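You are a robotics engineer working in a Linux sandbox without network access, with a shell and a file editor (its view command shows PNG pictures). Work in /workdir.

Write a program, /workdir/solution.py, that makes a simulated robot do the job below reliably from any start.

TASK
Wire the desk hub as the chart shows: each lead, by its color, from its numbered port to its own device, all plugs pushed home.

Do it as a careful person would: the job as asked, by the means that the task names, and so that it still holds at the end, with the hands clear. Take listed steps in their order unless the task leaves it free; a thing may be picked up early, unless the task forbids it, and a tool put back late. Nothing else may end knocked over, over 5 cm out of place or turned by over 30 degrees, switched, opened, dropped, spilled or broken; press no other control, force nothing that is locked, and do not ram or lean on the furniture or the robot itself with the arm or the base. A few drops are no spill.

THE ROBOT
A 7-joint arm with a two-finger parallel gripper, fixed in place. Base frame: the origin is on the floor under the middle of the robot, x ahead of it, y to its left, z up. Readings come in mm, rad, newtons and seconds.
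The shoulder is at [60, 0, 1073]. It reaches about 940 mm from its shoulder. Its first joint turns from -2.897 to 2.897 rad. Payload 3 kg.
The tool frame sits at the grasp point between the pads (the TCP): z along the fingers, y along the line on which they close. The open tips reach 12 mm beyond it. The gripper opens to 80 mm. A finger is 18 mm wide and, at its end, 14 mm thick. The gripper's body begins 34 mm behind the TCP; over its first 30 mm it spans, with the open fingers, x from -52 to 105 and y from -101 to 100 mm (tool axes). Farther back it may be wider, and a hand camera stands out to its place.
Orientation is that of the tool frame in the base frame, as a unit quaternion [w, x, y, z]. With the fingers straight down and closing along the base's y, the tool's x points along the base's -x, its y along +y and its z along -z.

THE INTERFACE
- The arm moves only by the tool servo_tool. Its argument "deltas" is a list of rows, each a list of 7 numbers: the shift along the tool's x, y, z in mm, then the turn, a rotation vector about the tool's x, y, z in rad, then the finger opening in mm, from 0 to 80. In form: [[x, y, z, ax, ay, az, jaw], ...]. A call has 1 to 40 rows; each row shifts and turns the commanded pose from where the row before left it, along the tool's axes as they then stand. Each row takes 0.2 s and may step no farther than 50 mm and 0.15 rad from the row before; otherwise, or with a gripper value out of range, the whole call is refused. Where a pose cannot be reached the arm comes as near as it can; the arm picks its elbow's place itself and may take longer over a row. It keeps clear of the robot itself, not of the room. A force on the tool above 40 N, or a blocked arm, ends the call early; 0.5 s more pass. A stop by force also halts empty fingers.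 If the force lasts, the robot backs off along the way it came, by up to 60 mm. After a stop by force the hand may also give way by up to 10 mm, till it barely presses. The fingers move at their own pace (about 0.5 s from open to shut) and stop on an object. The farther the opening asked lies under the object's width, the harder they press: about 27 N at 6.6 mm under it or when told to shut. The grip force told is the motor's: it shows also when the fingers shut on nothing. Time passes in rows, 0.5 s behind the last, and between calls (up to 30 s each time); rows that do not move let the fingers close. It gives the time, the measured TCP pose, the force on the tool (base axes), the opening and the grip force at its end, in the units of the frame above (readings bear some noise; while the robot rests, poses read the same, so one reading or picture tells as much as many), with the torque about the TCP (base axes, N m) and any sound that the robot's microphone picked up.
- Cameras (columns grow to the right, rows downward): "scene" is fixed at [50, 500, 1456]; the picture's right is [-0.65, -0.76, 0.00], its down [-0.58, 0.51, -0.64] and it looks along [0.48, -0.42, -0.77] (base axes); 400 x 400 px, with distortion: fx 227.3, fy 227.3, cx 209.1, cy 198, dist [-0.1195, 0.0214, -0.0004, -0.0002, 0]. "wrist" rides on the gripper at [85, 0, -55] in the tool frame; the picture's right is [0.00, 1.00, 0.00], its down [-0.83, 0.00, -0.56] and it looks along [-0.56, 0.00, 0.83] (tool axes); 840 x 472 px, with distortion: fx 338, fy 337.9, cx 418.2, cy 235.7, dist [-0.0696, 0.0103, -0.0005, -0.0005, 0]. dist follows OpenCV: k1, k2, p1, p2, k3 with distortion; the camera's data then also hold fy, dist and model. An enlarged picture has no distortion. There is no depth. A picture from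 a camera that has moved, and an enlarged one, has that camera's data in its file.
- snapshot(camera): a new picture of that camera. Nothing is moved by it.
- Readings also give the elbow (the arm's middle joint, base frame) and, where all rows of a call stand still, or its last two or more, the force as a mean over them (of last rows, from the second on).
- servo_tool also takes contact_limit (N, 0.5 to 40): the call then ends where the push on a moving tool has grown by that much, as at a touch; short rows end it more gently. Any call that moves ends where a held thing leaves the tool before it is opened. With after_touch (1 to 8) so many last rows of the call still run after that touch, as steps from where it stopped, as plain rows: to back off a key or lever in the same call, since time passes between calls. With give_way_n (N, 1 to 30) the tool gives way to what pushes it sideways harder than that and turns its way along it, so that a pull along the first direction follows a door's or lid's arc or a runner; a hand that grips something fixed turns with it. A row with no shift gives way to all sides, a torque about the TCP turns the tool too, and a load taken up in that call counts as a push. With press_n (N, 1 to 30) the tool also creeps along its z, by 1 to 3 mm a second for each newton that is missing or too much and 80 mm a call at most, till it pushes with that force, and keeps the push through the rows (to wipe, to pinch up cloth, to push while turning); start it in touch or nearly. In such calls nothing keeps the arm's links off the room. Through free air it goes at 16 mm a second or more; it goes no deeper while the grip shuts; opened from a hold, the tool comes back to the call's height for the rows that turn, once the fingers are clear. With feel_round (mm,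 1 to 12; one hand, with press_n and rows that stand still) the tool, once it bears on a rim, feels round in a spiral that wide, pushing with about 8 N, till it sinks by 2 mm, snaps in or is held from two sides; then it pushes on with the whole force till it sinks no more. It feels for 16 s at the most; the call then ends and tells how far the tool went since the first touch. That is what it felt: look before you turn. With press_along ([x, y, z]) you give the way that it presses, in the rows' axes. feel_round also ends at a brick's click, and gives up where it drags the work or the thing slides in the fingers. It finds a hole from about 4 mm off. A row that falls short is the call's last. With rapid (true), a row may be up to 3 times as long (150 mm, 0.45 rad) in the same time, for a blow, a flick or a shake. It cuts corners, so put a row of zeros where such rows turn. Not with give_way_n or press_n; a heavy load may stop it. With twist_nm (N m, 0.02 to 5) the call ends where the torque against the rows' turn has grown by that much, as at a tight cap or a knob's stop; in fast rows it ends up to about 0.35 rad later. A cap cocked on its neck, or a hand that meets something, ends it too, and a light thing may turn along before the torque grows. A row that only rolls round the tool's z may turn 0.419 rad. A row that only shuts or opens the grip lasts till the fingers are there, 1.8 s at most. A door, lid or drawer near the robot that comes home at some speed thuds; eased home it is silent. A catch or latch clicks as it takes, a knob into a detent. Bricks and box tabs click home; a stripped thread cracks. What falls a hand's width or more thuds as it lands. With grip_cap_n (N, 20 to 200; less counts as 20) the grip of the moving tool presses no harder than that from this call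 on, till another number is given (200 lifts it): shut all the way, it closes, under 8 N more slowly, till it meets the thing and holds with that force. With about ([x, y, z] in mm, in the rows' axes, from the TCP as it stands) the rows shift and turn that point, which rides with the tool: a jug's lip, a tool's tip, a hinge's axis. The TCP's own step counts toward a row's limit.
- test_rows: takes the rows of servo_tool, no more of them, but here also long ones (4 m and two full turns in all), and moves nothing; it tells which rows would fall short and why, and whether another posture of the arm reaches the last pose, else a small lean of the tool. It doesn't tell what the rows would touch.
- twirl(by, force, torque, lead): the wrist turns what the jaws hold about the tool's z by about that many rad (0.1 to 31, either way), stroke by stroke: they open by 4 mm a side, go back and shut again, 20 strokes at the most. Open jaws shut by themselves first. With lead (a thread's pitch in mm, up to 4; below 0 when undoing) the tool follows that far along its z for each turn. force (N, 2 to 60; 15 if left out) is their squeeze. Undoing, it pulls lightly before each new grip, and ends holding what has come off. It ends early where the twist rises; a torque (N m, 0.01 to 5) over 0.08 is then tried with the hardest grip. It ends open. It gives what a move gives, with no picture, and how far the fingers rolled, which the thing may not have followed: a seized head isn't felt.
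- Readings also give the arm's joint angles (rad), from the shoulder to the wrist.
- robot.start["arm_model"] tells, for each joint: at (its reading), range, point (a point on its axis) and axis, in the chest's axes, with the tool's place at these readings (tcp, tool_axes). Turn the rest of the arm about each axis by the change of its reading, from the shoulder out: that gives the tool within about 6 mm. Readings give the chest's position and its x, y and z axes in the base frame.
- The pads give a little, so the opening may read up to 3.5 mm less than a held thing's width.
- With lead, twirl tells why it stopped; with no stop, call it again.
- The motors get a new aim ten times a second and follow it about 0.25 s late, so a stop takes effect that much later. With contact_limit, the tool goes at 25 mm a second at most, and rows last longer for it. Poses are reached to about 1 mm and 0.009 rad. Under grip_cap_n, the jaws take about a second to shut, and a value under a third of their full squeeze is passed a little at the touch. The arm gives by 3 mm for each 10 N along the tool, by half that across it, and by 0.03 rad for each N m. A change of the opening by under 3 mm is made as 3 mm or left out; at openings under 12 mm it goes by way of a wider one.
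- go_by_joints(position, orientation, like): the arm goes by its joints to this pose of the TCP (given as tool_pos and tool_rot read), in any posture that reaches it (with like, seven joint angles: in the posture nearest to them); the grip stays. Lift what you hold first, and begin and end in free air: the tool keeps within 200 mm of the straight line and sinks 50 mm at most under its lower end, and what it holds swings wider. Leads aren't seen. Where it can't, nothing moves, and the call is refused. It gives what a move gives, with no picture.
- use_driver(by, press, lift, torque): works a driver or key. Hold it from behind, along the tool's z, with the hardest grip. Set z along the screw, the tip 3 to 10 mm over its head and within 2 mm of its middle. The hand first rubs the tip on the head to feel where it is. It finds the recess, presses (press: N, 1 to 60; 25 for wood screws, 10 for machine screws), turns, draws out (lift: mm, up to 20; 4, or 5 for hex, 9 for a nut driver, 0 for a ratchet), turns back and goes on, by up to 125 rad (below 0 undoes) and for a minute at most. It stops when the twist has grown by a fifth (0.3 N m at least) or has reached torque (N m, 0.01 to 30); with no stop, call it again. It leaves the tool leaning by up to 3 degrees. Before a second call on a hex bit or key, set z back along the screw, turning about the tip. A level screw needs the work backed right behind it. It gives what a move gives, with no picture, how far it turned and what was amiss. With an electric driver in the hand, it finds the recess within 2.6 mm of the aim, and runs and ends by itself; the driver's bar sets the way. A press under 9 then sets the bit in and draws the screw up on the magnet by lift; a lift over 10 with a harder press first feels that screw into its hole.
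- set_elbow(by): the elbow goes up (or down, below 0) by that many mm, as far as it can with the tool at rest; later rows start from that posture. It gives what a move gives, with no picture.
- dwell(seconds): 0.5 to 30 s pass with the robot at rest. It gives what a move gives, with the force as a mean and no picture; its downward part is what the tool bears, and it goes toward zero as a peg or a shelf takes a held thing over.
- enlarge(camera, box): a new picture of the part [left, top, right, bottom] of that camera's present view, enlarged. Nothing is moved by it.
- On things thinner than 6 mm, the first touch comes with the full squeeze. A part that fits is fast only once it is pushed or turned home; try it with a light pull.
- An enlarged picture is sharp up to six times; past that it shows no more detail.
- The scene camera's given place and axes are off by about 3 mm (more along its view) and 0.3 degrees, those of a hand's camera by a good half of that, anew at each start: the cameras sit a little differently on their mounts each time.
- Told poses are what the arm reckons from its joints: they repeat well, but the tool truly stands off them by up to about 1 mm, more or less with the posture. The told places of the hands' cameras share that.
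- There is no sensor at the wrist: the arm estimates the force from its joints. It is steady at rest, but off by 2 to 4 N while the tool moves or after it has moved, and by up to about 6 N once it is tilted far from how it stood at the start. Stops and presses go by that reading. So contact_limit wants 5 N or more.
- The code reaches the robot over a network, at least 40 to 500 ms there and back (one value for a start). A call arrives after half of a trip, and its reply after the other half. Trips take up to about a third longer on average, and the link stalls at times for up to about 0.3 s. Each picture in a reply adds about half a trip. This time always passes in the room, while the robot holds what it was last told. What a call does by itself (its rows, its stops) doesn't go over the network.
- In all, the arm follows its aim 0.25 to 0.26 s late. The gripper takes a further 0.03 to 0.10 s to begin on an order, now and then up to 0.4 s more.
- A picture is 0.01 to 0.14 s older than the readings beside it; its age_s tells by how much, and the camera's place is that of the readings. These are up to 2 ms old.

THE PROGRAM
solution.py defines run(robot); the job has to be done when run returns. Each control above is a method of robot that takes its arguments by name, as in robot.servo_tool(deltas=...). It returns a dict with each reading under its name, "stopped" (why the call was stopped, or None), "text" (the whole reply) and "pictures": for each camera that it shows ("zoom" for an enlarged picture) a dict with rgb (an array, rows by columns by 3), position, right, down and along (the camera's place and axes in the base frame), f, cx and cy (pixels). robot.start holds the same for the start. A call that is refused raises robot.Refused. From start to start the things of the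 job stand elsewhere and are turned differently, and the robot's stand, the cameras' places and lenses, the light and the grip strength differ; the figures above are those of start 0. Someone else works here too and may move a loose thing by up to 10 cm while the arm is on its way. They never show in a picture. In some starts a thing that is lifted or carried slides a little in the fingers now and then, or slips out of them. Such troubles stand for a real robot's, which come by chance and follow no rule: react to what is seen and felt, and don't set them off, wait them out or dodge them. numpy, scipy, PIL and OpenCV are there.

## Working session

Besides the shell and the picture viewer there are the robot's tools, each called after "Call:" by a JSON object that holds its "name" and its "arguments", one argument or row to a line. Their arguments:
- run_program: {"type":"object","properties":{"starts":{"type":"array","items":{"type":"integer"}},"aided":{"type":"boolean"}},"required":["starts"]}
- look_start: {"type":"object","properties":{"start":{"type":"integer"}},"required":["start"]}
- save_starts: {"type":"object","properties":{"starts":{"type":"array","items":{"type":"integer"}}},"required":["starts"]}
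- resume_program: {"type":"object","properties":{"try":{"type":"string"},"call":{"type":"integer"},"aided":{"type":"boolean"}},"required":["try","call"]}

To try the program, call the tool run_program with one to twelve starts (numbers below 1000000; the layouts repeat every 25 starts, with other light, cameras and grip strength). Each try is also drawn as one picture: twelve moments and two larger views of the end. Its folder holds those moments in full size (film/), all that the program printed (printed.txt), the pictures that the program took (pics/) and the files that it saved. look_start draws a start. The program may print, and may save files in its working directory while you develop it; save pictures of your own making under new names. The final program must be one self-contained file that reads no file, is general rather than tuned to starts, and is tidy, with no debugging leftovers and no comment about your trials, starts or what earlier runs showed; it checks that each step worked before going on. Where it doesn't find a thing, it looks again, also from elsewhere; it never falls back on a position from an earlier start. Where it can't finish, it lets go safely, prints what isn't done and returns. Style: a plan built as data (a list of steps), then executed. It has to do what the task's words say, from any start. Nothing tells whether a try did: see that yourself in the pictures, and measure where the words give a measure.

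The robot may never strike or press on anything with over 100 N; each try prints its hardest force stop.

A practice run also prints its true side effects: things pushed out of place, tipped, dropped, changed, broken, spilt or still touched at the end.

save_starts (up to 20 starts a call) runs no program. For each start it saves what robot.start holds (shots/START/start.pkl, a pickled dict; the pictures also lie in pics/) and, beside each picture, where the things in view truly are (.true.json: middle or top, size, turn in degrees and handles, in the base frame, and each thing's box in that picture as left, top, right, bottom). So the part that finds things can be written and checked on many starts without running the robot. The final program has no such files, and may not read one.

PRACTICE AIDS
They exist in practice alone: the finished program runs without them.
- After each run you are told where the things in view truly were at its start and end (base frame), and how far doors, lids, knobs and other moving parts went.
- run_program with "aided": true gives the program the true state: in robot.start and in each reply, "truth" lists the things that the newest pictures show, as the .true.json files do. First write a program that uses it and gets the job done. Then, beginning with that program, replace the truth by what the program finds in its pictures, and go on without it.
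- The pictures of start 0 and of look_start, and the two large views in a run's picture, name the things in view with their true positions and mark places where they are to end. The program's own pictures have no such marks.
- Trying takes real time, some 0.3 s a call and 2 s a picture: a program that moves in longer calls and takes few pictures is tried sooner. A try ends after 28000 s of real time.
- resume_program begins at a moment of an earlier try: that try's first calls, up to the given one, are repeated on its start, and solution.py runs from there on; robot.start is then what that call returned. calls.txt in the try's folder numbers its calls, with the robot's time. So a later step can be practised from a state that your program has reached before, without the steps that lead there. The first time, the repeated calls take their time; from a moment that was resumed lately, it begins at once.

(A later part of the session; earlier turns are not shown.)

Call:
{"name": "run_program", "arguments": {
  "starts": [0,2,4,5,7,8,9,10,17,11,14,15],
  "aided": true
}}

```text
start 0: the program ran to its end; ended at 1247 s after 932 calls; force stops 0; side effects: none; picture: runs/014_start0/film.png
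truly, at the start (base frame, mm): red lead middle [448.0, 278.0, 743.0]; red wide plug middle [567.0, 308.0, 745.0], turned -63.0 degrees; red small plug middle [538.0, 361.0, 745.0], turned -63.0 degrees; yellow lead middle [272.0, 464.0, 742.0]; yellow wide plug middle [396.0, 464.0, 745.0], turned -76.0 degrees; yellow small plug middle [380.0, 522.0, 745.0], turned -76.0 degrees; white lead middle [370.0, 258.0, 743.0]; white wide plug middle [459.0, 344.0, 746.0], turned -32.0 degrees; white small plug middle [408.0, 376.0, 745.0], turned -32.0 degrees; green lead middle [700.0, 22.0, 742.0]; green wide plug middle [800.0, 102.0, 745.0], turned -81.0 degrees; green small plug middle [808.0, 42.0, 745.0], turned -81.0 degrees; orange lead middle [615.0, 176.0, 742.0]; orange wide plug middle [647.0, 295.0, 745.0], turned -29.0 degrees; orange small plug middle [699.0, 265.0, 745.0], turned -29.0 degrees; blue lead middle [616.0, 36.0, 742.0]
truly, at the end (base frame, mm): red lead middle [462.0, 421.0, 763.0]; red wide plug middle [576.0, 400.0, 775.0], turned -45.0 degrees; red small plug middle [397.0, 577.0, 776.0], turned -34.0 degrees; yellow lead middle [459.0, 376.0, 757.0]; yellow wide plug middle [623.0, 352.0, 775.0], turned -49.0 degrees; yellow small plug middle [457.0, 518.0, 776.0], turned -45.0 degrees; white lead middle [490.0, 368.0, 759.0]; white wide plug middle [601.0, 376.0, 776.0], turned -45.0 degrees; white small plug middle [520.0, 457.0, 776.0], turned -45.0 degrees; green lead middle [651.0, 179.0, 758.0]; green wide plug middle [649.0, 327.0, 776.0], turned -44.0 degrees; green small plug middle [753.0, 222.0, 776.0], turned -44.0 degrees; orange lead middle [669.0, 157.0, 755.0]; orange wide plug middle [697.0, 279.0, 776.0], turned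 -44.0 degrees; orange small plug middle [812.0, 162.0, 775.0], turned -55.0 degrees; blue lead middle [703.0, 149.0, 764.0]
Not done: orange lead into VIDEO

start 2: the program ran to its end; ended at 1135 s after 667 calls; force stops 2, the hardest at 62 N; side effects: none; picture: runs/014_start2/film.png
truly, at the start (base frame, mm): red lead middle [506.0, 181.0, 742.0]; red wide plug middle [606.0, 253.0, 745.0], turned -40.0 degrees; red small plug middle [559.0, 291.0, 745.0], turned -40.0 degrees; yellow lead middle [334.0, 457.0, 742.0]; yellow wide plug middle [443.0, 515.0, 745.0], turned -48.0 degrees; yellow small plug middle [402.0, 559.0, 745.0], turned -48.0 degrees; white lead middle [406.0, 345.0, 742.0]; white wide plug middle [526.0, 376.0, 745.0], turned -61.0 degrees; white small plug middle [498.0, 429.0, 745.0], turned -61.0 degrees; green lead middle [700.0, -129.0, 743.0]; green wide plug middle [723.0, -8.0, 745.0], turned -24.0 degrees; green small plug middle [777.0, -35.0, 746.0], turned -26.0 degrees; orange lead middle [632.0, 158.0, 742.0]; orange wide plug middle [696.0, 263.0, 745.0], turned -45.0 degrees; orange small plug middle [738.0, 220.0, 745.0], turned -45.0 degrees; blue lead middle [764.0, -20.0, 742.0]
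truly, at the end (base frame, mm): red lead middle [457.0, 380.0, 759.0]; red wide plug middle [612.0, 364.0, 776.0], turned -45.0 degrees; red small plug middle [429.0, 544.0, 775.0], turned -46.0 degrees; yellow lead middle [504.0, 326.0, 756.0]; yellow wide plug middle [660.0, 316.0, 776.0], turned -45.0 degrees; yellow small plug middle [492.0, 481.0, 776.0], turned -44.0 degrees; white lead middle [509.0, 305.0, 756.0]; white wide plug middle [636.0, 340.0, 776.0], turned -44.0 degrees; white small plug middle [555.0, 421.0, 776.0], turned -45.0 degrees; green lead middle [645.0, 179.0, 759.0]; green wide plug middle [684.0, 291.0, 776.0], turned -43.0 degrees; green small plug middle [788.0, 187.0, 776.0], turned -45.0 degrees; orange lead middle [697.0, 128.0, 753.0]; orange wide plug middle [732.0, 244.0, 776.0], turned -45.0 degrees; orange small plug middle [847.0, 126.0, 776.0], turned -54.0 degrees; blue lead middle [746.0, 101.0, 756.0]
All six leads are plugged in.

start 4: the program ran to its end; ended at 1512 s after 844 calls; force stops 3, the hardest at 71 N; side effects: none; picture: runs/014_start4/film.png
truly, at the start (base frame, mm): red lead middle [464.0, 192.0, 742.0]; red wide plug middle [540.0, 289.0, 745.0], turned -24.0 degrees; red small plug middle [485.0, 313.0, 745.0], turned -24.0 degrees; yellow lead middle [235.0, 506.0, 742.0]; yellow wide plug middle [357.0, 490.0, 745.0], turned -83.0 degrees; yellow small plug middle [349.0, 550.0, 745.0], turned -83.0 degrees; white lead middle [309.0, 342.0, 742.0]; white wide plug middle [418.0, 400.0, 745.0], turned -48.0 degrees; white small plug middle [379.0, 445.0, 745.0], turned -48.0 degrees; green lead middle [673.0, -34.0, 742.0]; green wide plug middle [764.0, 48.0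, 745.0], turned -62.0 degrees; green small plug middle [791.0, -6.0, 745.0], turned -62.0 degrees; orange lead middle [539.0, 99.0, 742.0]; orange wide plug middle [572.0, 218.0, 745.0], turned -29.0 degrees; orange small plug middle [624.0, 187.0, 745.0], turned -29.0 degrees; blue lead middle [571.0, 21.0, 742.0]
truly, at the end (base frame, mm): red lead middle [379.0, 350.0, 753.0]; red wide plug middle [540.0, 364.0, 776.0], turned -46.0 degrees; red small plug middle [300.0, 505.0, 745.0], turned 24.0 degrees; yellow lead middle [432.0, 326.0, 759.0]; yellow wide plug middle [589.0, 316.0, 776.0], turned -45.0 degrees; yellow small plug middle [421.0, 482.0, 777.0], turned -45.0 degrees; white lead middle [433.0, 320.0, 756.0]; white wide plug middle [565.0, 340.0, 775.0], turned -44.0 degrees; white small plug middle [485.0, 421.0, 776.0], turned -45.0 degrees; green lead middle [616.0, 121.0, 749.0]; green wide plug middle [614.0, 292.0, 776.0], turned -45.0 degrees; green small plug middle [770.0, 7.0, 745.0], turned -118.0 degrees; orange lead middle [650.0, 108.0, 756.0]; orange wide plug middle [662.0, 244.0, 776.0], turned -45.0 degrees; orange small plug middle [779.0, 124.0, 776.0], turned -45.0 degrees; blue lead middle [675.0, 102.0, 762.0]
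DEV TIME LIMIT 10

start 5: the program ran to its end; ended at 810 s after 495 calls; force stops 0; side effects: none; picture: runs/014_start5/film.png
truly, at the start (base frame, mm): red lead middle [459.0, 274.0, 742.0]; red wide plug middle [574.0, 316.0, 745.0], turned -58.0 degrees; red small plug middle [541.0, 364.0, 745.0], turned -51.0 degrees; yellow lead middle [305.0, 415.0, 742.0]; yellow wide plug middle [378.0, 514.0, 745.0], turned -22.0 degrees; yellow small plug middle [322.0, 536.0, 745.0], turned -22.0 degrees; white lead middle [398.0, 274.0, 744.0]; white wide plug middle [461.0, 381.0, 745.0], turned -16.0 degrees; white small plug middle [403.0, 398.0, 745.0], turned -15.0 degrees; green lead middle [693.0, -65.0, 742.0]; green wide plug middle [714.0, 57.0, 745.0], turned -24.0 degrees; green small plug middle [768.0, 32.0, 745.0], turned -24.0 degrees; orange lead middle [482.0, 143.0, 742.0]; orange wide plug middle [566.0, 234.0, 745.0], turned -57.0 degrees; orange small plug middle [598.0, 183.0, 745.0], turned -57.0 degrees; blue lead middle [576.0, 60.0, 742.0]
truly, at the end (base frame, mm): red lead middle [420.0, 417.0, 756.0]; red wide plug middle [577.0, 400.0, 776.0], turned -45.0 degrees; red small plug middle [395.0, 580.0, 776.0], turned -44.0 degrees; yellow lead middle [490.0, 353.0, 760.0]; yellow wide plug middle [624.0, 352.0, 776.0], turned -46.0 degrees; yellow small plug middle [457.0, 517.0, 776.0], turned -45.0 degrees; white lead middle [507.0, 317.0, 754.0]; white wide plug middle [600.0, 376.0, 776.0], turned -46.0 degrees; white small plug middle [520.0, 456.0, 776.0], turned -43.0 degrees; green lead middle [619.0, 196.0, 758.0]; green wide plug middle [649.0, 328.0, 776.0], turned -45.0 degrees; green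 small plug middle [753.0, 222.0, 776.0], turned -45.0 degrees; orange lead middle [673.0, 142.0, 757.0]; orange wide plug middle [697.0, 279.0, 776.0], turned -44.0 degrees; orange small plug middle [813.0, 160.0, 775.0], turned -50.0 degrees; blue lead middle [712.0, 136.0, 758.0]
All six leads are plugged in.

start 7: the program ran to its end; ended at 1529 s after 822 calls; force stops 0; side effects: none; picture: runs/014_start7/film.png
truly, at the start (base frame, mm): red lead middle [240.0, 510.0, 742.0]; red wide plug middle [290.0, 629.0, 745.0], turned 12.0 degrees; red small plug middle [231.0, 616.0, 745.0], turned 12.0 degrees; yellow lead middle [-29.0, 503.0, 742.0]; yellow wide plug middle [13.0, 620.0, 745.0], turned -5.0 degrees; yellow small plug middle [-47.0, 624.0, 745.0], turned -5.0 degrees; white lead middle [28.0, 427.0, 742.0]; white wide plug middle [123.0, 505.0, 745.0], turned -37.0 degrees; white small plug middle [75.0, 541.0, 745.0], turned -37.0 degrees; green lead middle [579.0, 451.0, 742.0]; green wide plug middle [552.0, 572.0, 745.0], turned -1.0 degrees; green small plug middle [612.0, 569.0, 745.0], turned -1.0 degrees; orange lead middle [282.0, 437.0, 742.0]; orange wide plug middle [291.0, 560.0, 745.0], turned -18.0 degrees; orange small plug middle [347.0, 540.0, 745.0], turned -18.0 degrees; blue lead middle [423.0, 511.0, 742.0]
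truly, at the end (base frame, mm): red lead middle [41.0, 543.0, 759.0]; red wide plug middle [175.0, 640.0, 776.0], turned -1.0 degrees; red small plug middle [-80.0, 638.0, 776.0], turned 1.0 degrees; yellow lead middle [212.0, 487.0, 749.0]; yellow wide plug middle [244.0, 640.0, 776.0], turned 0.0 degrees; yellow small plug middle [84.0, 528.0, 745.0], turned 40.0 degrees; white lead middle [158.0, 523.0, 756.0]; white wide plug middle [210.0, 640.0, 776.0], turned 1.0 degrees; white small plug middle [96.0, 640.0, 775.0], turned 2.0 degrees; green lead middle [357.0, 526.0, 758.0]; green wide plug middle [278.0, 640.0, 776.0], turned 1.0 degrees; green small plug middle [425.0, 639.0, 776.0], turned 0.0 degrees; orange lead middle [401.0, 545.0, 760.0]; orange wide plug middle [345.0, 640.0, 776.0], turned 0.0 degrees; orange small plug middle [510.0, 638.0, 776.0], turned -9.0 degrees; blue lead middle [450.0, 571.0, 788.0]
DEV TIME LIMIT 11

start 8: the program ran to its end; ended at 1479 s after 980 calls; force stops 1, the hardest at 54 N; side effects: none; picture: runs/014_start8/film.png
truly, at the start (base frame, mm): red lead middle [205.0, -377.0, 744.0]; red wide plug middle [250.0, -484.0, 745.0], turned -149.0 degrees; red small plug middle [301.0, -452.0, 745.0], turned -149.0 degrees; yellow lead middle [417.0, -214.0, 742.0]; yellow wide plug middle [455.0, -332.0, 745.0], turned -148.0 degrees; yellow small plug middle [505.0, -299.0, 745.0], turned -148.0 degrees; white lead middle [110.0, -354.0, 742.0]; white wide plug middle [212.0, -424.0, 745.0], turned -111.0 degrees; white small plug middle [233.0, -368.0, 745.0], turned -111.0 degrees; orange lead middle [161.0, -473.0, 742.0]; orange wide plug middle [252.0, -562.0, 745.0], turned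 -158.0 degrees; blue lead middle [56.0, -591.0, 744.0]; wiring chart middle [437.0, -672.0, 912.0], turned -129.0 degrees
truly, at the end (base frame, mm): red lead middle [259.0, -360.0, 750.0]; red wide plug middle [330.0, -504.0, 776.0], turned -139.0 degrees; red small plug middle [383.0, -308.0, 745.0], turned -125.0 degrees; yellow lead middle [291.0, -397.0, 756.0]; yellow wide plug middle [281.0, -554.0, 776.0], turned -136.0 degrees; yellow small plug middle [447.0, -386.0, 775.0], turned -134.0 degrees; white lead middle [260.0, -408.0, 759.0]; white wide plug middle [305.0, -530.0, 776.0], turned -135.0 degrees; white small plug middle [385.0, -449.0, 776.0], turned -135.0 degrees; green lead middle [122.0, -552.0, 757.0]; green wide plug middle [257.0, -578.0, 776.0], turned -135.0 degrees; green small plug middle [151.0, -681.0, 777.0], turned -136.0 degrees; orange lead middle [74.0, -601.0, 753.0]; orange wide plug middle [207.0, -626.0, 775.0], turned -131.0 degrees; orange small plug middle [89.0, -742.0, 775.0], turned -139.0 degrees; blue lead middle [69.0, -635.0, 759.0]
Not done: red lead into DRIVE

start 9: the program ran to its end; ended at 916 s after 643 calls; force stops 0; side effects: none; picture: runs/014_start9/film.png
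truly, at the start (base frame, mm): red lead middle [207.0, 403.0, 742.0]; red wide plug middle [228.0, 524.0, 745.0], turned 4.0 degrees; red small plug middle [168.0, 519.0, 745.0], turned 4.0 degrees; yellow lead middle [-81.0, 428.0, 742.0]; yellow wide plug middle [9.0, 513.0, 745.0], turned -32.0 degrees; yellow small plug middle [-43.0, 544.0, 745.0], turned -32.0 degrees; white lead middle [57.0, 363.0, 742.0]; white wide plug middle [148.0, 447.0, 745.0], turned -33.0 degrees; white small plug middle [97.0, 480.0, 745.0], turned -33.0 degrees; green lead middle [529.0, 463.0, 743.0]; green wide plug middle [553.0, 584.0, 745.0], turned -26.0 degrees; green small plug middle [607.0, 557.0, 745.0], turned -27.0 degrees; orange lead middle [324.0, 395.0, 742.0]; orange wide plug middle [288.0, 513.0, 745.0], turned 3.0 degrees; orange small plug middle [348.0, 515.0, 745.0], turned 3.0 degrees; blue lead middle [480.0, 354.0, 743.0]
truly, at the end (base frame, mm): red lead middle [61.0, 494.0, 758.0]; red wide plug middle [176.0, 590.0, 776.0], turned 2.0 degrees; red small plug middle [-80.0, 589.0, 775.0], turned 3.0 degrees; yellow lead middle [113.0, 492.0, 760.0]; yellow wide plug middle [243.0, 590.0, 776.0], turned -1.0 degrees; yellow small plug middle [7.0, 589.0, 776.0], turned 0.0 degrees; white lead middle [150.0, 474.0, 755.0]; white wide plug middle [209.0, 590.0, 776.0], turned -1.0 degrees; white small plug middle [95.0, 590.0, 776.0], turned 0.0 degrees; green lead middle [353.0, 481.0, 755.0]; green wide plug middle [277.0, 590.0, 776.0], turned 0.0 degrees; green small plug middle [425.0, 589.0, 776.0], turned 1.0 degrees; orange lead middle [400.0, 483.0, 753.0]; orange wide plug middle [345.0, 590.0, 776.0], turned 1.0 degrees; orange small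 plug middle [509.0, 588.0, 775.0], turned -11.0 degrees; blue lead middle [462.0, 500.0, 760.0]
All six leads are plugged in.

start 10: the program ran to its end; ended at 1451 s after 725 calls; force stops 0; side effects: none; picture: runs/014_start10/film.png
truly, at the start (base frame, mm): red lead middle [189.0, 395.0, 742.0]; red wide plug middle [244.0, 506.0, 745.0], turned -12.0 degrees; red small plug middle [185.0, 518.0, 745.0], turned -12.0 degrees; yellow lead middle [-18.0, 469.0, 742.0]; yellow wide plug middle [9.0, 590.0, 745.0], turned 1.0 degrees; yellow small plug middle [-50.0, 587.0, 745.0], turned 1.0 degrees; white lead middle [67.0, 494.0, 742.0]; white wide plug middle [123.0, 604.0, 745.0], turned -13.0 degrees; white small plug middle [65.0, 618.0, 745.0], turned -13.0 degrees; green lead middle [544.0, 438.0, 742.0]; green wide plug middle [519.0, 559.0, 745.0], turned -2.0 degrees; green small plug middle [579.0, 555.0, 745.0], turned -2.0 degrees; orange lead middle [267.0, 496.0, 742.0]; orange wide plug middle [250.0, 622.0, 745.0], turned -34.0 degrees; orange small plug middle [299.0, 588.0, 745.0], turned -34.0 degrees; blue lead middle [483.0, 502.0, 742.0]
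truly, at the end (base frame, mm): red lead middle [62.0, 550.0, 769.0]; red wide plug middle [176.0, 640.0, 775.0], turned 1.0 degrees; red small plug middle [-81.0, 639.0, 776.0], turned 1.0 degrees; yellow lead middle [113.0, 543.0, 759.0]; yellow wide plug middle [243.0, 640.0, 776.0], turned -1.0 degrees; yellow small plug middle [8.0, 639.0, 776.0], turned 1.0 degrees; white lead middle [128.0, 531.0, 755.0]; white wide plug middle [209.0, 640.0, 776.0], turned -1.0 degrees; white small plug middle [95.0, 641.0, 776.0], turned 0.0 degrees; green lead middle [378.0, 541.0, 754.0]; green wide plug middle [278.0, 640.0, 776.0], turned 3.0 degrees; green small plug middle [426.0, 639.0, 775.0], turned 1.0 degrees; orange lead middle [437.0, 531.0, 753.0]; orange wide plug middle [345.0, 640.0, 776.0], turned 0.0 degrees; orange small plug middle [513.0, 639.0, 776.0], turned -1.0 degrees; blue lead middle [452.0, 553.0, 757.0]
All six leads are plugged in.

start 17: the program ran to its end; ended at 912 s after 550 calls; force stops 0; side effects: none; picture: runs/014_start17/film.png
truly, at the start (base frame, mm): red lead middle [308.0, 414.0, 744.0]; red wide plug middle [297.0, 539.0, 745.0], turned 15.0 degrees; yellow lead middle [-6.0, 488.0, 742.0]; white lead middle [50.0, 494.0, 744.0]; green lead middle [554.0, 390.0, 742.0]; green wide plug middle [579.0, 511.0, 745.0], turned -26.0 degrees; green small plug middle [632.0, 483.0, 745.0], turned -26.0 degrees; orange lead middle [389.0, 504.0, 746.0]; orange wide plug middle [338.0, 613.0, 745.0], turned 12.0 degrees; orange small plug middle [397.0, 625.0, 745.0], turned 12.0 degrees; blue lead middle [386.0, 398.0, 742.0]; blue wide plug middle [435.0, 511.0, 745.0], turned -37.0 degrees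; blue small plug middle [483.0, 475.0, 745.0], turned -37.0 degrees
truly, at the end (base frame, mm): red lead middle [107.0, 542.0, 757.0]; red wide plug middle [225.0, 640.0, 775.0], turned 0.0 degrees; red small plug middle [-31.0, 639.0, 776.0], turned 1.0 degrees; yellow lead middle [176.0, 536.0, 760.0]; yellow wide plug middle [293.0, 640.0, 776.0], turned 0.0 degrees; yellow small plug middle [58.0, 639.0, 777.0], turned 0.0 degrees; white lead middle [177.0, 532.0, 755.0]; white wide plug middle [259.0, 640.0, 776.0], turned -1.0 degrees; white small plug middle [145.0, 641.0, 776.0], turned 0.0 degrees; green lead middle [400.0, 526.0, 758.0]; green wide plug middle [328.0, 640.0, 776.0], turned 0.0 degrees; green small plug middle [475.0, 639.0, 776.0], turned 0.0 degrees; orange lead middle [480.0, 527.0, 758.0]; orange wide plug middle [396.0, 640.0, 776.0], turned 1.0 degrees; orange small plug middle [563.0, 639.0, 776.0], turned 0.0 degrees; blue lead middle [510.0, 551.0, 757.0]
All six leads are plugged in.

start 11: the program ran to its end; ended at 1016 s after 541 calls; force stops 0; side effects: none; picture: runs/014_start11/film.png
truly, at the start (base frame, mm): red lead middle [478.0, 158.0, 742.0]; red wide plug middle [563.0, 247.0, 745.0], turned -30.0 degrees; red small plug middle [510.0, 276.0, 745.0], turned -30.0 degrees; yellow lead middle [334.0, 341.0, 744.0]; yellow wide plug middle [395.0, 457.0, 745.0], turned -13.0 degrees; yellow small plug middle [328.0, 455.0, 745.0], turned -25.0 degrees; white lead middle [373.0, 321.0, 743.0]; white wide plug middle [485.0, 347.0, 745.0], turned -48.0 degrees; white small plug middle [469.0, 409.0, 745.0], turned -62.0 degrees; green lead middle [629.0, -35.0, 742.0]; green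 wide plug middle [732.0, 33.0, 745.0], turned -71.0 degrees; green small plug middle [750.0, -24.0, 745.0], turned -71.0 degrees; orange lead middle [571.0, 104.0, 743.0]; orange wide plug middle [636.0, 211.0, 745.0], turned -45.0 degrees; orange small plug middle [676.0, 166.0, 746.0], turned -45.0 degrees; blue lead middle [672.0, 107.0, 742.0]
truly, at the end (base frame, mm): red lead middle [452.0, 383.0, 758.0]; red wide plug middle [612.0, 364.0, 776.0], turned -46.0 degrees; red small plug middle [431.0, 544.0, 776.0], turned -42.0 degrees; yellow lead middle [503.0, 325.0, 760.0]; yellow wide plug middle [659.0, 317.0, 776.0], turned -47.0 degrees; yellow small plug middle [492.0, 482.0, 776.0], turned -45.0 degrees; white lead middle [504.0, 311.0, 755.0]; white wide plug middle [635.0, 341.0, 776.0], turned -47.0 degrees; white small plug middle [555.0, 421.0, 776.0], turned -46.0 degrees; green lead middle [655.0, 159.0, 758.0]; green wide plug middle [684.0, 292.0, 776.0], turned -44.0 degrees; green small plug middle [787.0, 187.0, 777.0], turned -46.0 degrees; orange lead middle [711.0, 105.0, 755.0]; orange wide plug middle [732.0, 244.0, 776.0], turned -45.0 degrees; orange small plug middle [848.0, 125.0, 775.0], turned -48.0 degrees; blue lead middle [745.0, 102.0, 761.0]
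All six leads are plugged in.

start 14: the program ran to its end; ended at 1195 s after 659 calls; force stops 0; side effects: none; picture: runs/014_start14/film.png
truly, at the start (base frame, mm): red lead middle [413.0, 353.0, 743.0]; red wide plug middle [530.0, 392.0, 745.0], turned -57.0 degrees; red small plug middle [497.0, 442.0, 745.0], turned -57.0 degrees; yellow lead middle [280.0, 575.0, 742.0]; yellow wide plug middle [364.0, 666.0, 745.0], turned -29.0 degrees; yellow small plug middle [311.0, 694.0, 745.0], turned -29.0 degrees; white lead middle [359.0, 391.0, 743.0]; white wide plug middle [418.0, 502.0, 745.0], turned -14.0 degrees; white small plug middle [359.0, 514.0, 745.0], turned -13.0 degrees; green lead middle [693.0, 153.0, 742.0]; green wide plug middle [771.0, 255.0, 745.0], turned -63.0 degrees; green small plug middle [797.0, 201.0, 745.0], turned -63.0 degrees; orange lead middle [511.0, 313.0, 742.0]; orange wide plug middle [605.0, 394.0, 745.0], turned -63.0 degrees; orange small plug middle [630.0, 340.0, 745.0], turned -63.0 degrees; blue lead middle [595.0, 139.0, 742.0]
truly, at the end (base frame, mm): red lead middle [394.0, 541.0, 771.0]; red wide plug middle [541.0, 506.0, 776.0], turned -46.0 degrees; red small plug middle [359.0, 686.0, 777.0], turned -45.0 degrees; yellow lead middle [426.0, 503.0, 766.0]; yellow wide plug middle [589.0, 458.0, 776.0], turned -46.0 degrees; yellow small plug middle [420.0, 624.0, 775.0], turned -51.0 degrees; white lead middle [422.0, 474.0, 758.0]; white wide plug middle [564.0, 482.0, 775.0], turned -49.0 degrees; white small plug middle [485.0, 563.0, 776.0], turned -45.0 degrees; green lead middle [639.0, 270.0, 752.0]; green wide plug middle [613.0, 434.0, 776.0], turned -45.0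 degrees; green small plug middle [798.0, 208.0, 745.0], turned -105.0 degrees; orange lead middle [638.0, 251.0, 754.0]; orange wide plug middle [662.0, 386.0, 776.0], turned -45.0 degrees; orange small plug middle [778.0, 266.0, 776.0], turned -48.0 degrees; blue lead middle [672.0, 247.0, 759.0]
Not done: green lead into MIC

start 15: the program ran to its end; ended at 917 s after 522 calls; force stops 0; side effects: none; picture: runs/014_start15/film.png
truly, at the start (base frame, mm): red lead middle [457.0, 340.0, 747.0]; red wide plug middle [578.0, 333.0, 745.0], turned -79.0 degrees; red small plug middle [564.0, 392.0, 745.0], turned -79.0 degrees; yellow lead middle [295.0, 432.0, 742.0]; yellow wide plug middle [395.0, 504.0, 745.0], turned -41.0 degrees; yellow small plug middle [349.0, 542.0, 745.0], turned -41.0 degrees; white lead middle [423.0, 275.0, 742.0]; white wide plug middle [473.0, 389.0, 745.0], turned -10.0 degrees; white small plug middle [414.0, 399.0, 745.0], turned -10.0 degrees; green lead middle [754.0, -18.0, 742.0]; green wide plug middle [757.0, 105.0, 745.0], turned -15.0 degrees; green small plug middle [814.0, 88.0, 745.0], turned -15.0 degrees; orange lead middle [595.0, 244.0, 742.0]; orange wide plug middle [681.0, 333.0, 745.0], turned -58.0 degrees; orange small plug middle [712.0, 281.0, 745.0], turned -58.0 degrees; blue lead middle [664.0, 159.0, 742.0]
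truly, at the end (base frame, mm): red lead middle [451.0, 455.0, 758.0]; red wide plug middle [612.0, 435.0, 776.0], turned -45.0 degrees; red small plug middle [430.0, 615.0, 776.0], turned -45.0 degrees; yellow lead middle [504.0, 395.0, 761.0]; yellow wide plug middle [660.0, 387.0, 776.0], turned -46.0 degrees; yellow small plug middle [491.0, 552.0, 777.0], turned -46.0 degrees; white lead middle [514.0, 368.0, 756.0]; white wide plug middle [636.0, 411.0, 776.0], turned -45.0 degrees; white small plug middle [556.0, 492.0, 776.0], turned -45.0 degrees; green lead middle [646.0, 270.0, 755.0]; green wide plug middle [684.0, 362.0, 776.0], turned -43.0 degrees; green small plug middle [788.0, 257.0, 776.0], turned -45.0 degrees; orange lead middle [706.0, 184.0, 753.0]; orange wide plug middle [732.0, 315.0, 776.0], turned -45.0 degrees; orange small plug middle [850.0, 195.0, 776.0], turned -45.0 degrees; blue lead middle [746.0, 172.0, 759.0]
All six leads are plugged in.
```

```bash
cd /workdir && cp -r src src_014 && python3 sm.py 014 -b 0 2 4 5 7 8 | cut -c1-230
```

```text
== 0
34 red>DRIVE (-54,80,5@-18 m.003) b20t29y0o28c0.0 w13.2 H[-0,0.3,1.6,p-5,e0.23] feel OK
61 red>port1 (-93,44,6@-61 m.004) b20t20y0o31c0.0 w16.3 H[-1,0.2,1.3,p-4,e0.87] feel OK
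90 orange>VIDEO (-8,-92,6@16 m.003) b20t25y-12o31c0.0 w13.2 feel OK
115 orange>port6 (-26,-32,6@25 m.004) b20t20y-12o34c0.0 w16.3 feel OK
   ok: white>port2
176 white>LIGHT (-80,257,6@11 m.005) NOGRIP PULL#188 [-136,243@23 -189,190 c3.0 w2.4 x
   ok: white>LIGHT
226 yellow>port3 (-75,271,6@-19 m.003) b26t20y0o23c0.6 w16.3 cov feel OK
255 yellow>CARDS (-56,311,6@53 m.003) NOGRIP PULL#267 [-126,215@59 -194,148 c5.2 w2.6 x
   ok: yellow>CARDS
305 green>port4 (-56,-292,6@-36 m.004) NOGRIP PULL#318 [-278,-271@-78 -270,-368 c38.4 w2.9 x
   ok: green>port4
357 green>MIC (-83,-338,5@-69 m.002) b20t9y0o28c0.0 blocked z29.1 x
373 green>MIC (-83,-337,5@-69 m.002) b20t9y0o28c0.0 blocked z30.1 x
390 green>MIC (-82,-338,5@-69 m.002) b20t9y0o28c0.0 blocked z29.2 x
407 green>MIC (-82,-338,5@-69 m.007) b26t4y0o28c0.0 blocked z29.7 x
424 blue>port5 (-109,-171,5@-0 m.006) b20t20y0o31c0.0 w16.3 feel OK
453 blue>FAN (-108,-233,4@-10 m.004) ERR[-16.8,-1.6,0.5,9.8] NOGRIP PULL#465 [-241,-105@70 -128,36 c13.5 w2.9 x
477 blue>FAN (-174,-174,7@-90 m.005) ERR[58.,49.1,0.3,89.5] NOGRIP PULL#489 [-186,3@88 -104,145 c32.3 w2.6 x
501 blue>FAN (-154,-25,5@-102 m.004) ERR[195.1,73.1,0.8,102.4] NOGRIP PULL#514 [-135,50@-111 -248,88 c10.3 w2.0 x
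526 blue>FAN (-194,13,5@-57 m.004) ERR[242.7,-76.5,1.8,56.7] b28t29y0o28c0.0 w13.2 feel OK
555 green>MIC (-73,-290,4@-65 m.011) NOGRIP PULL#573 None cinf x
573 green>MIC (-74,-290,5@-65 m.004) NOGRIP PULL#585 None cinf x
585 green>MIC (-74,-291,5@-65 m.005) NOGRIP PULL#597 None cinf x
597 green>MIC (-74,-290,5@-65 m.003) b28t14y12o23c53.1 w13.2 cov H[6,0.6,1.5,p-5,e0.66] OK
   seats #634 orange>VIDEO:None
634 orange>VIDEO survey NOTFOUND true[ -17.2 -250.    34.9] PULL#665 None cinf x
665 orange>VIDEO survey NOTFOUND true[ -17.2 -250.    34.9] PULL#689 None cinf x
689 orange>VIDEO survey NOTFOUND true[ -17.2 -250.    34.9] PULL#713 None cinf x
713 orange>VIDEO survey NOTFOUND true[ -17.2 -250.    34.9] PULL#737 None cinf x
737 orange>VIDEO survey NOTFOUND true[ -17.2 -250.    34.9] PULL#761 None cinf x
761 orange>VIDEO survey NOTFOUND true[ -17.2 -250.    34.9] PULL#785 None cinf x
785 orange>VIDEO survey NOTFOUND true[ -17.2 -250.    34.9] PULL#809 None cinf x
809 orange>VIDEO survey NOTFOUND true[ -17.2 -250.    34.9] PULL#833 None cinf x
833 orange>VIDEO survey NOTFOUND true[ -17.2 -250.    34.9] PULL#857 None cinf x
857 orange>VIDEO survey NOTFOUND true[ -17.2 -250.    34.9] PULL#881 None cinf x
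881 orange>VIDEO survey NOTFOUND true[ -17.2 -250.    34.9] PULL#905 None cinf x
905 orange>VIDEO survey NOTFOUND true[ -17.2 -250.    34.9] PULL#929 None cinf x
== 2
30 red>DRIVE (-88,72,5@5 m.004) b20t29y0o28c0.0 w12.9 H[-0,1.6,0.8,p0,e0.28] feel OK
   ok: red>port1
86 blue>port5 (-80,-199,6@33 m.003) b20t20y0o31c0.0 w15.9 H[-1,0.3,1.4,p-4,e0.87] OK
   ok: blue>FAN
140 orange>VIDEO (-12,-106,6@0 m.004) b20t25y0o20c0.0 w12.9 feel OK
167 orange>port6 (-11,-43,5@18 m.006) NOGRIP PULL#179 [-138,-96@34 -265,-148 c23.0 w2.7 x
190 orange>port6 (-140,-86,5@23 m.006) b20t20y0o31c0.0 w15.9 feel OK
217 green>port4 (-102,-206,5@22 m.003) NOGRIP PULL#235 [-174,-235@23 -242,-303 c6.0 w2.4 x
   ok: green>port4
272 green>MIC (-95,-250,5@-15 m.004) NOGRIP PULL#284 [-220,-83@64 -65,13 c16.7 w2.4 x
296 green>MIC (-130,-198,6@-88 m.004) NOGRIP PULL#308 [-109,5@-110 -177,87 c29.0 w1.8 x
320 green>MIC (-123,-96,5@-52 m.003) NOGRIP PULL#333 [-175,39@-75 -198,106 c8.1 w2.1 x
346 green>MIC (-217,19,6@-99 m.004) b20t20y0o28c0.0 w13.2 feel OK
381 white>port2 (-53,150,5@-16 m.003) b20t20y0o31c0.0 w15.9 feel OK
410 white>LIGHT (-35,207,5@-18 m.003) b20t20y0o28c0.0 w12.9 H[0,0.6,0.8,p-4,e0.28] OK
437 yellow>port3 (-12,310,6@-3 m.005) NOGRIP PULL#449 [-130,316@-3 -213,413 c5.9 w2.4 x
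460 yellow>port3 (-113,348,5@-28 m.004) b20t20y0o31c0.0 w15.9 feel OK
487 yellow>CARDS (-38,346,5@59 m.004) NOGRIP PULL#500 [-100,244@59 -168,117 c22.6 w1.8 tug#507 POP#511 STOP#511 POP#512 STOP#512 x
512 yellow>CARDS (-99,239,6@62 m.004) b20t20y0o28c0.0 w12.9 feel OK
   seats #547 red>DRIVE:None red>port1:None
547 red>DRIVE (-50,268,6@-11 m.003) NOGRIP PULL#566 [-108,275@5 -175,283 c1.6 w2.1 x
577 red>DRIVE (-118,277,5@-13 m.004) b20t29y0o28c0.0 w12.9 feel OK
605 red>port1 (-167,153,8@-23 m.016) NOGRIP PULL#617 [-220,176@-33 -273,214 c2.0 w2.1 x
   seats #664 
   ok: red>port1
== 4
29 red>DRIVE (-76,94,5@21 m.003) b20t29y0o28c0.0 w13.3 feel OK
54 red>port1 (-61,33,6@-60 m.003) b28t29y12o34c0.0 w16.3 feel MISS H[-14,-0.2,-5.6,p3,e0.70] ASKEW lay_down STOP#85 x
   ok: red>port1
116 orange>VIDEO (-66,-94,6@16 m.003) b20t20y0o28c0.0 w13.3 feel OK
143 orange>port6 (-84,-33,6@37 m.006) b20t20y0o31c0.0 w16.3 feel OK
   ok: blue>FAN
197 blue>port5 (-104,-132,5@20 m.004) ERR[-19.1,-1.5,-0.4,-14.7] NOGRIP PULL#209 [-159,-151@23 -226,-174 c2.7 w2.7 x
220 blue>port5 (-163,-122,6@43 m.005) ERR[18.1,-40.8,3.4,-38.4] b20t20y0o31c0.0 w16.3 feel OK
248 green>port4 (-66,-301,5@-17 m.005) NOGRIP PULL#260 [-178,-263@-19 -276,-316 c6.7 w2.3 x
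   ok: green>port4
298 green>MIC (-101,-345,5@-72 m.003) ERR[-15.9,-2.1,-0.2,-1.1] NOGRIP PULL#311 None cinf x
311 green>MIC (-101,-345,5@-72 m.002) ERR[-15.8,-2.1,-0.4,-0.6] NOGRIP PULL#323 None cinf x
323 green>MIC (-101,-345,5@-73 m.002) ERR[-15.8,-2.3,0.3,-0.5] NOGRIP PULL#335 None cinf x
335 green>MIC (-101,-345,5@-72 m.002) ERR[-15.8,-2.1,-0.1,-0.8] NOGRIP PULL#347 None cinf x
   ok: white>port2 white>LIGHT
400 yellow>port3 (-44,295,5@-37 m.005) NOGRIP PULL#412 [-98,336@-37 -166,389 c4.4 w2.7 x
423 yellow>port3 (-112,346,6@-36 m.005) b20t20y0o31c0.0 w16.3 feel OK
450 yellow>CARDS (-25,337,5@55 m.007) NOGRIP PULL#463 [-89,249@55 -171,137 c15.7 w2.7 tug#469 POP#473 STOP#473 STOP#474 x
474 yellow>CARDS POP#475 (-101,239,5@53 m.006) b28t20y0o28c0.1 w12.9 cov feel OK reseat
   seats #520 red>DRIVE:None red>port1:11.50
520 red>DRIVE (-55,273,5@27 m.003) NOGRIP PULL#538 None cinf x
538 red>DRIVE (-56,273,5@27 m.003) NOGRIP PULL#550 None cinf x
550 red>DRIVE (-55,273,5@28 m.003) NOGRIP PULL#562 None cinf x
562 red>DRIVE (-55,273,5@27 m.003) NOGRIP PULL#574 None cinf x
574 red>port1 (-10,86,6@-6 m.005) NOGRIP PULL#587 None cinf x
587 red>port1 (-10,86,6@-5 m.005) NOGRIP PULL#599 None cinf x
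599 red>port1 (-10,86,6@-5 m.004) NOGRIP PULL#611 None cinf x
611 red>port1 (-10,86,6@-5 m.005) NOGRIP PULL#623 None cinf x
623 red>DRIVE (-56,273,5@28 m.003) NOGRIP PULL#635 None cinf x
635 red>DRIVE (-55,273,5@27 m.003) NOGRIP PULL#647 None cinf x
647 red>DRIVE (-56,273,5@27 m.002) b23t25y0o28c19.5 w13.3 feel OK
673 red>port1 (-10,86,6@-5 m.004) NOGRIP PULL#685 [-164,221@64 -157,454 c28.0 w2.7 POP#697 x
698 red>port1 (-102,233,9@-54 m.008) b30t20y0o31c0.4 w16.3 cov H[-2,-0.4,5.9,p-10,e0.28] ASKEW lay_down x
725 red>port1 (-114,261,5@-37 m.004) b20t20y0o31c0.0 w16.3 feel OK reseat
   seats #774 yellow>CARDS:6.00 red>DRIVE:None
774 yellow>CARDS survey NOTFOUND true[-18.9 250.8  26.1] PULL#798 [-69,244@19 -166,222 c3.1 w3.0 POP#804 x
809 yellow>CARDS (-95,236,5@15 m.004) b20t20y0o28c0.0 w13.3 feel OK
   seats #844 
== 5
29 white>port2 (-98,161,6@29 m.003) b20t20y0o31c0.0 w16.1 feel OK
   ok: white>LIGHT
84 red>DRIVE (-48,82,5@-8 m.006) NOGRIP PULL#96 [-115,92@-13 -182,114 c3.6 w1.9 x
108 red>DRIVE (-116,92,5@-21 m.005) b20t29y0o24c0.1 w13.0 feel OK
135 red>port1 (-63,16,6@-56 m.006) NOGRIP PULL#147 [-116,98@-56 -168,181 c11.2 w1.9 x
   ok: red>port1 blue>FAN blue>port5
239 orange>VIDEO (-138,-87,5@-12 m.006) b20t20y0o28c0.0 w13.0 feel OK
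265 orange>port6 (-126,-18,6@49 m.008) b20t20y0o31c0.0 w16.1 feel OK
293 yellow>port3 (-67,307,5@-3 m.006) NOGRIP PULL#306 [-135,311@-3 -202,348 c4.1 w1.9 x
317 yellow>port3 (-139,321,5@-22 m.005) b20t20y0o31c0.0 w16.1 feel OK
344 yellow>CARDS (-98,356,6@65 m.004) NOGRIP PULL#357 [-175,119@-60 -108,-23 c21.6 w1.9 x
370 yellow>CARDS (-178,217,6@88 m.005) NOGRIP PULL#388 [-207,2@-69 -154,-65 c16.5 w1.3 x
401 yellow>CARDS (-182,150,6@95 m.005) b20t20y0o28c0.0 w13.0 feel OK
428 green>port4 (-148,-250,5@21 m.005) b20t20y0o31c0.1 w16.1 cov tug#442 feel OK
456 green>MIC (-129,-315,5@-61 m.003) b20t20y0o20c0.8 w13.0 feel OK
   seats #492 
== 7
32 white>port2 (-138,128,6@-37 m.003) b20t20y0o31c0.0 w16.0 feel OK
   ok: white>LIGHT
87 red>DRIVE (-23,32,6@12 m.004) NOGRIP PULL#99 [-217,61@38 -225,-95 c39.8 w2.3 x
110 red>DRIVE (-70,28,5@49 m.003) b20t29y0o28c0.0 w13.1 feel OK
137 red>port1 (-53,8,6@-28 m.005) NOGRIP PULL#156 [-162,208@85 -200,320 c25.7 w2.3 x
168 red>port1 (-150,69,5@-55 m.005) NOGRIP PULL#187 [-191,225@-61 -184,278 c17.2 w2.3 x
199 red>port1 (-174,74,6@-59 m.006) NOGRIP PULL#218 [-205,241@-63 -153,294 c22.8 w2.2 x
230 red>port1 (-196,79,6@-63 m.005) NOGRIP PULL#249 [-210,141@-110 -278,224 c14.5 w2.9 tug#256 x
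   ok: blue>FAN blue>port5
316 orange>VIDEO (-100,-92,5@-18 m.004) NOGRIP PULL#328 [-165,-71@-18 -217,-63 c2.4 w2.3 x
339 orange>VIDEO (-149,-79,5@-10 m.004) b20t20y0o28c0.0 w13.1 feel OK
366 orange>port6 (-86,-54,6@37 m.007) NOGRIP PULL#378 [-147,-103@42 -229,-141 c2.7 w2.2 x
389 orange>port6 (-159,-87,6@44 m.007) b20t20y0o31c0.0 w16.0 feel OK
   ok: yellow>port3
444 yellow>CARDS (-15,312,7@10 m.006) NOGRIP PULL#456 None cinf x
456 yellow>CARDS (-14,312,6@10 m.008) NOGRIP PULL#468 None cinf x
468 yellow>CARDS (-15,312,6@10 m.008) NOGRIP PULL#480 None cinf x
480 yellow>CARDS (-14,311,6@10 m.009) NOGRIP PULL#492 None cinf x
492 green>port4 (-69,-293,6@-1 m.003) NOGRIP PULL#505 [-147,-291@4 -229,-314 c4.8 w2.0 x
516 green>port4 (-152,-296,5@11 m.004) b20t20y0o31c0.0 w16.0 feel OK
544 green>MIC (-90,-330,5@-60 m.002) NOGRIP PULL#557 None cinf x
557 green>MIC (-90,-330,5@-60 m.002) NOGRIP PULL#569 None cinf x
569 green>MIC (-90,-330,5@-60 m.002) NOGRIP PULL#581 None cinf x
581 green>MIC (-90,-330,5@-60 m.002) NOGRIP PULL#593 None cinf x
593 red>port1 (-224,-4,6@-97 m.007) b20t20y0o31c0.0 w16.0 feel OK
628 yellow>CARDS (-24,318,6@10 m.007) NOGRIP PULL#640 None cinf x
640 yellow>CARDS (-24,318,6@11 m.008) b30t9y0o20c15.0 blocked z17.4 x
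655 yellow>CARDS (-26,322,7@19 m.008) b28t9y0o28c16.9 blocked z17.5 x
670 yellow>CARDS (-26,322,6@19 m.008) b28t9y0o28c15.7 POP#681 blocked z17.3 x
   seats #693 red>DRIVE:None
693 red>DRIVE (-3,342,13@6 m.072) ERR[-17.4,1.,10.,-6.7] NOGRIP PULL#706 [-155,263@36 -178,60 c44.7 w2.0 x
718 red>DRIVE (-105,217,6@58 m.006) b20t29y0o28c0.1 w13.3 H[0,-0.3,2.0,p5,e0.25] feel OK
745 green>MIC (-90,-330,5@-60 m.002) NOGRIP PULL#759 None cinf x
759 green>MIC (-90,-330,5@-61 m.002) NOGRIP PULL#771 None cinf x
771 green>MIC (-90,-330,5@-60 m.002) b23t4y0o28c25.9 w13.1 cov feel OK
800 yellow>CARDS (-117,188,5@39 m.007) b30t4y0o20c28.1 blocked z24.9 x
== 8
32 orange>VIDEO (-39,-70,6@-23 m.003) b20t20y0o28c0.1 w13.1 feel OK
58 orange>port6 (-16,-9,6@23 m.004) b20t25y-12o34c0.0 w16.3 feel OK
   ok: red>DRIVE
112 red>port1 (-76,38,6@-33 m.004) b20t20y0o31c0.0 w16.2 feel OK
139 white>LIGHT (-155,130,5@19 m.003) b30t14y-12o23c0.6 w13.1 feel MISS H[-1,0.2,-1.6,p4,e0.19] feel OK
176 white>port2 (-110,75,6@-32 m.003) NOGRIP PULL#188 [-167,112@-35 -234,134 c2.1 w2.6 x
   ok: white>port2 blue>FAN
253 blue>port5 (-24,-106,6@14 m.005) NOGRIP PULL#265 None cinf x
265 blue>port5 (-24,-106,6@14 m.004) NOGRIP PULL#277 None cinf x
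277 blue>port5 (-24,-106,6@14 m.004) NOGRIP PULL#289 None cinf x
289 blue>port5 (-24,-106,6@14 m.004) NOGRIP PULL#301 None cinf x
301 yellow>port3 (-34,293,6@-13 m.003) NOGRIP PULL#315 [-139,318@-14 -222,400 c5.2 w2.7 x
326 yellow>port3 (-129,340,6@-27 m.003) b20t20y0o31c0.0 w16.2 feel OK
355 yellow>CARDS (-42,344,6@56 m.003) NOGRIP PULL#368 [-97,263@53 -149,150 c13.8 w2.9 x
379 yellow>CARDS (-103,238,6@63 m.003) b30t14y0o28c0.9 w13.1 feel OK
409 green>port4 (-17,-277,6@-27 m.004) NOGRIP PULL#422 [-104,-231@-32 -201,-179 c10.7 w2.6 tug#428 POP#432 STOP#432 x
   seats #468 orange>VIDEO:None red>DRIVE:None
   ok: green>port4
468 orange>VIDEO (-59,-189,6@-17 m.004) b20t20y0o28c0.0 w13.1 feel OK
502 red>DRIVE survey NOTFOUND true[-17.8 335.8  35.7] PULL#534 [-139,247@43 -236,180 c7.7 w2.6 tug#540 POP#542 x
545 red>DRIVE survey NOTFOUND true[-19.2 333.   29.7] PULL#575 [-78,288@39 -188,237 c5.8 w2.2 x
586 red>DRIVE (-101,265,6@6 m.003) b20t29y0o28c0.1 blocked z46.9 x
602 red>DRIVE (-101,265,5@6 m.004) b20t29y0o28c0.1 blocked z46.4 x
   seats #626 
626 green>MIC (-45,-335,5@-55 m.003) NOGRIP PULL#638 None cinf x
638 green>MIC (-45,-335,5@-55 m.003) NOGRIP PULL#650 None cinf x
650 green>MIC (-45,-335,5@-56 m.003) NOGRIP PULL#662 None cinf x
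662 green>MIC (-45,-335,6@-55 m.003) NOGRIP PULL#674 None cinf x
674 red>DRIVE (-101,265,6@6 m.004) b20t29y0o28c0.1 blocked z46.7 x
691 red>DRIVE (-102,265,6@6 m.004) b20t29y0o28c0.1 blocked z47.4 x
707 red>DRIVE (-101,265,6@6 m.004) b20t29y0o28c0.0 blocked z45.8 x
723 red>DRIVE (-101,265,6@6 m.003) b20t29y0o28c0.1 blocked z45.9 x
739 blue>port5 (-48,-97,6@40 m.017) NOGRIP PULL#752 [-107,-147@45 -159,-214 c11.2 w2.2 x
   ok: blue>port5
789 green>MIC (-119,-289,6@-68 m.004) NOGRIP PULL#807 [-199,-143@-47 -206,44 c16.2 w2.6 x
820 green>MIC (-137,-109,10@-63 m.012) b30t20y0o28c0.3 w15.4 x
838 green>MIC (-138,-110,11@-61 m.014) b30t20y0o28c0.1 w15.0 x
856 green>MIC (-137,-110,9@-60 m.008) b30t20y0o28c0.1 w13.4 cov H[-2,0.3,5.7,p-6,e0.26] ASKEW lay_down x
885 red>DRIVE (-101,266,6@10 m.003) b20t29y0o28c0.1 blocked z42.8 x
902 red>DRIVE (-101,266,6@10 m.003) b20t29y0o28c0.1 blocked z42.8 x
918 red>DRIVE (-101,266,6@10 m.003) b20t29y0o28c0.1 blocked z42.9 x
934 red>DRIVE (-101,266,5@10 m.003) b20t29y0o28c0.1 blocked z42.8 x
950 green>MIC (-144,-84,6@-34 m.004) b20t20y0o28c0.0 w13.1 feel OK/workdir/sm.py:9: SyntaxWarning: invalid escape sequence '\['
  if bad and s.endswith('OK') and not re.search('POP|feel|STOP|tug|survey|LOST|H\[|MISS',s): ok.append(cur[0].split()[1])
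```

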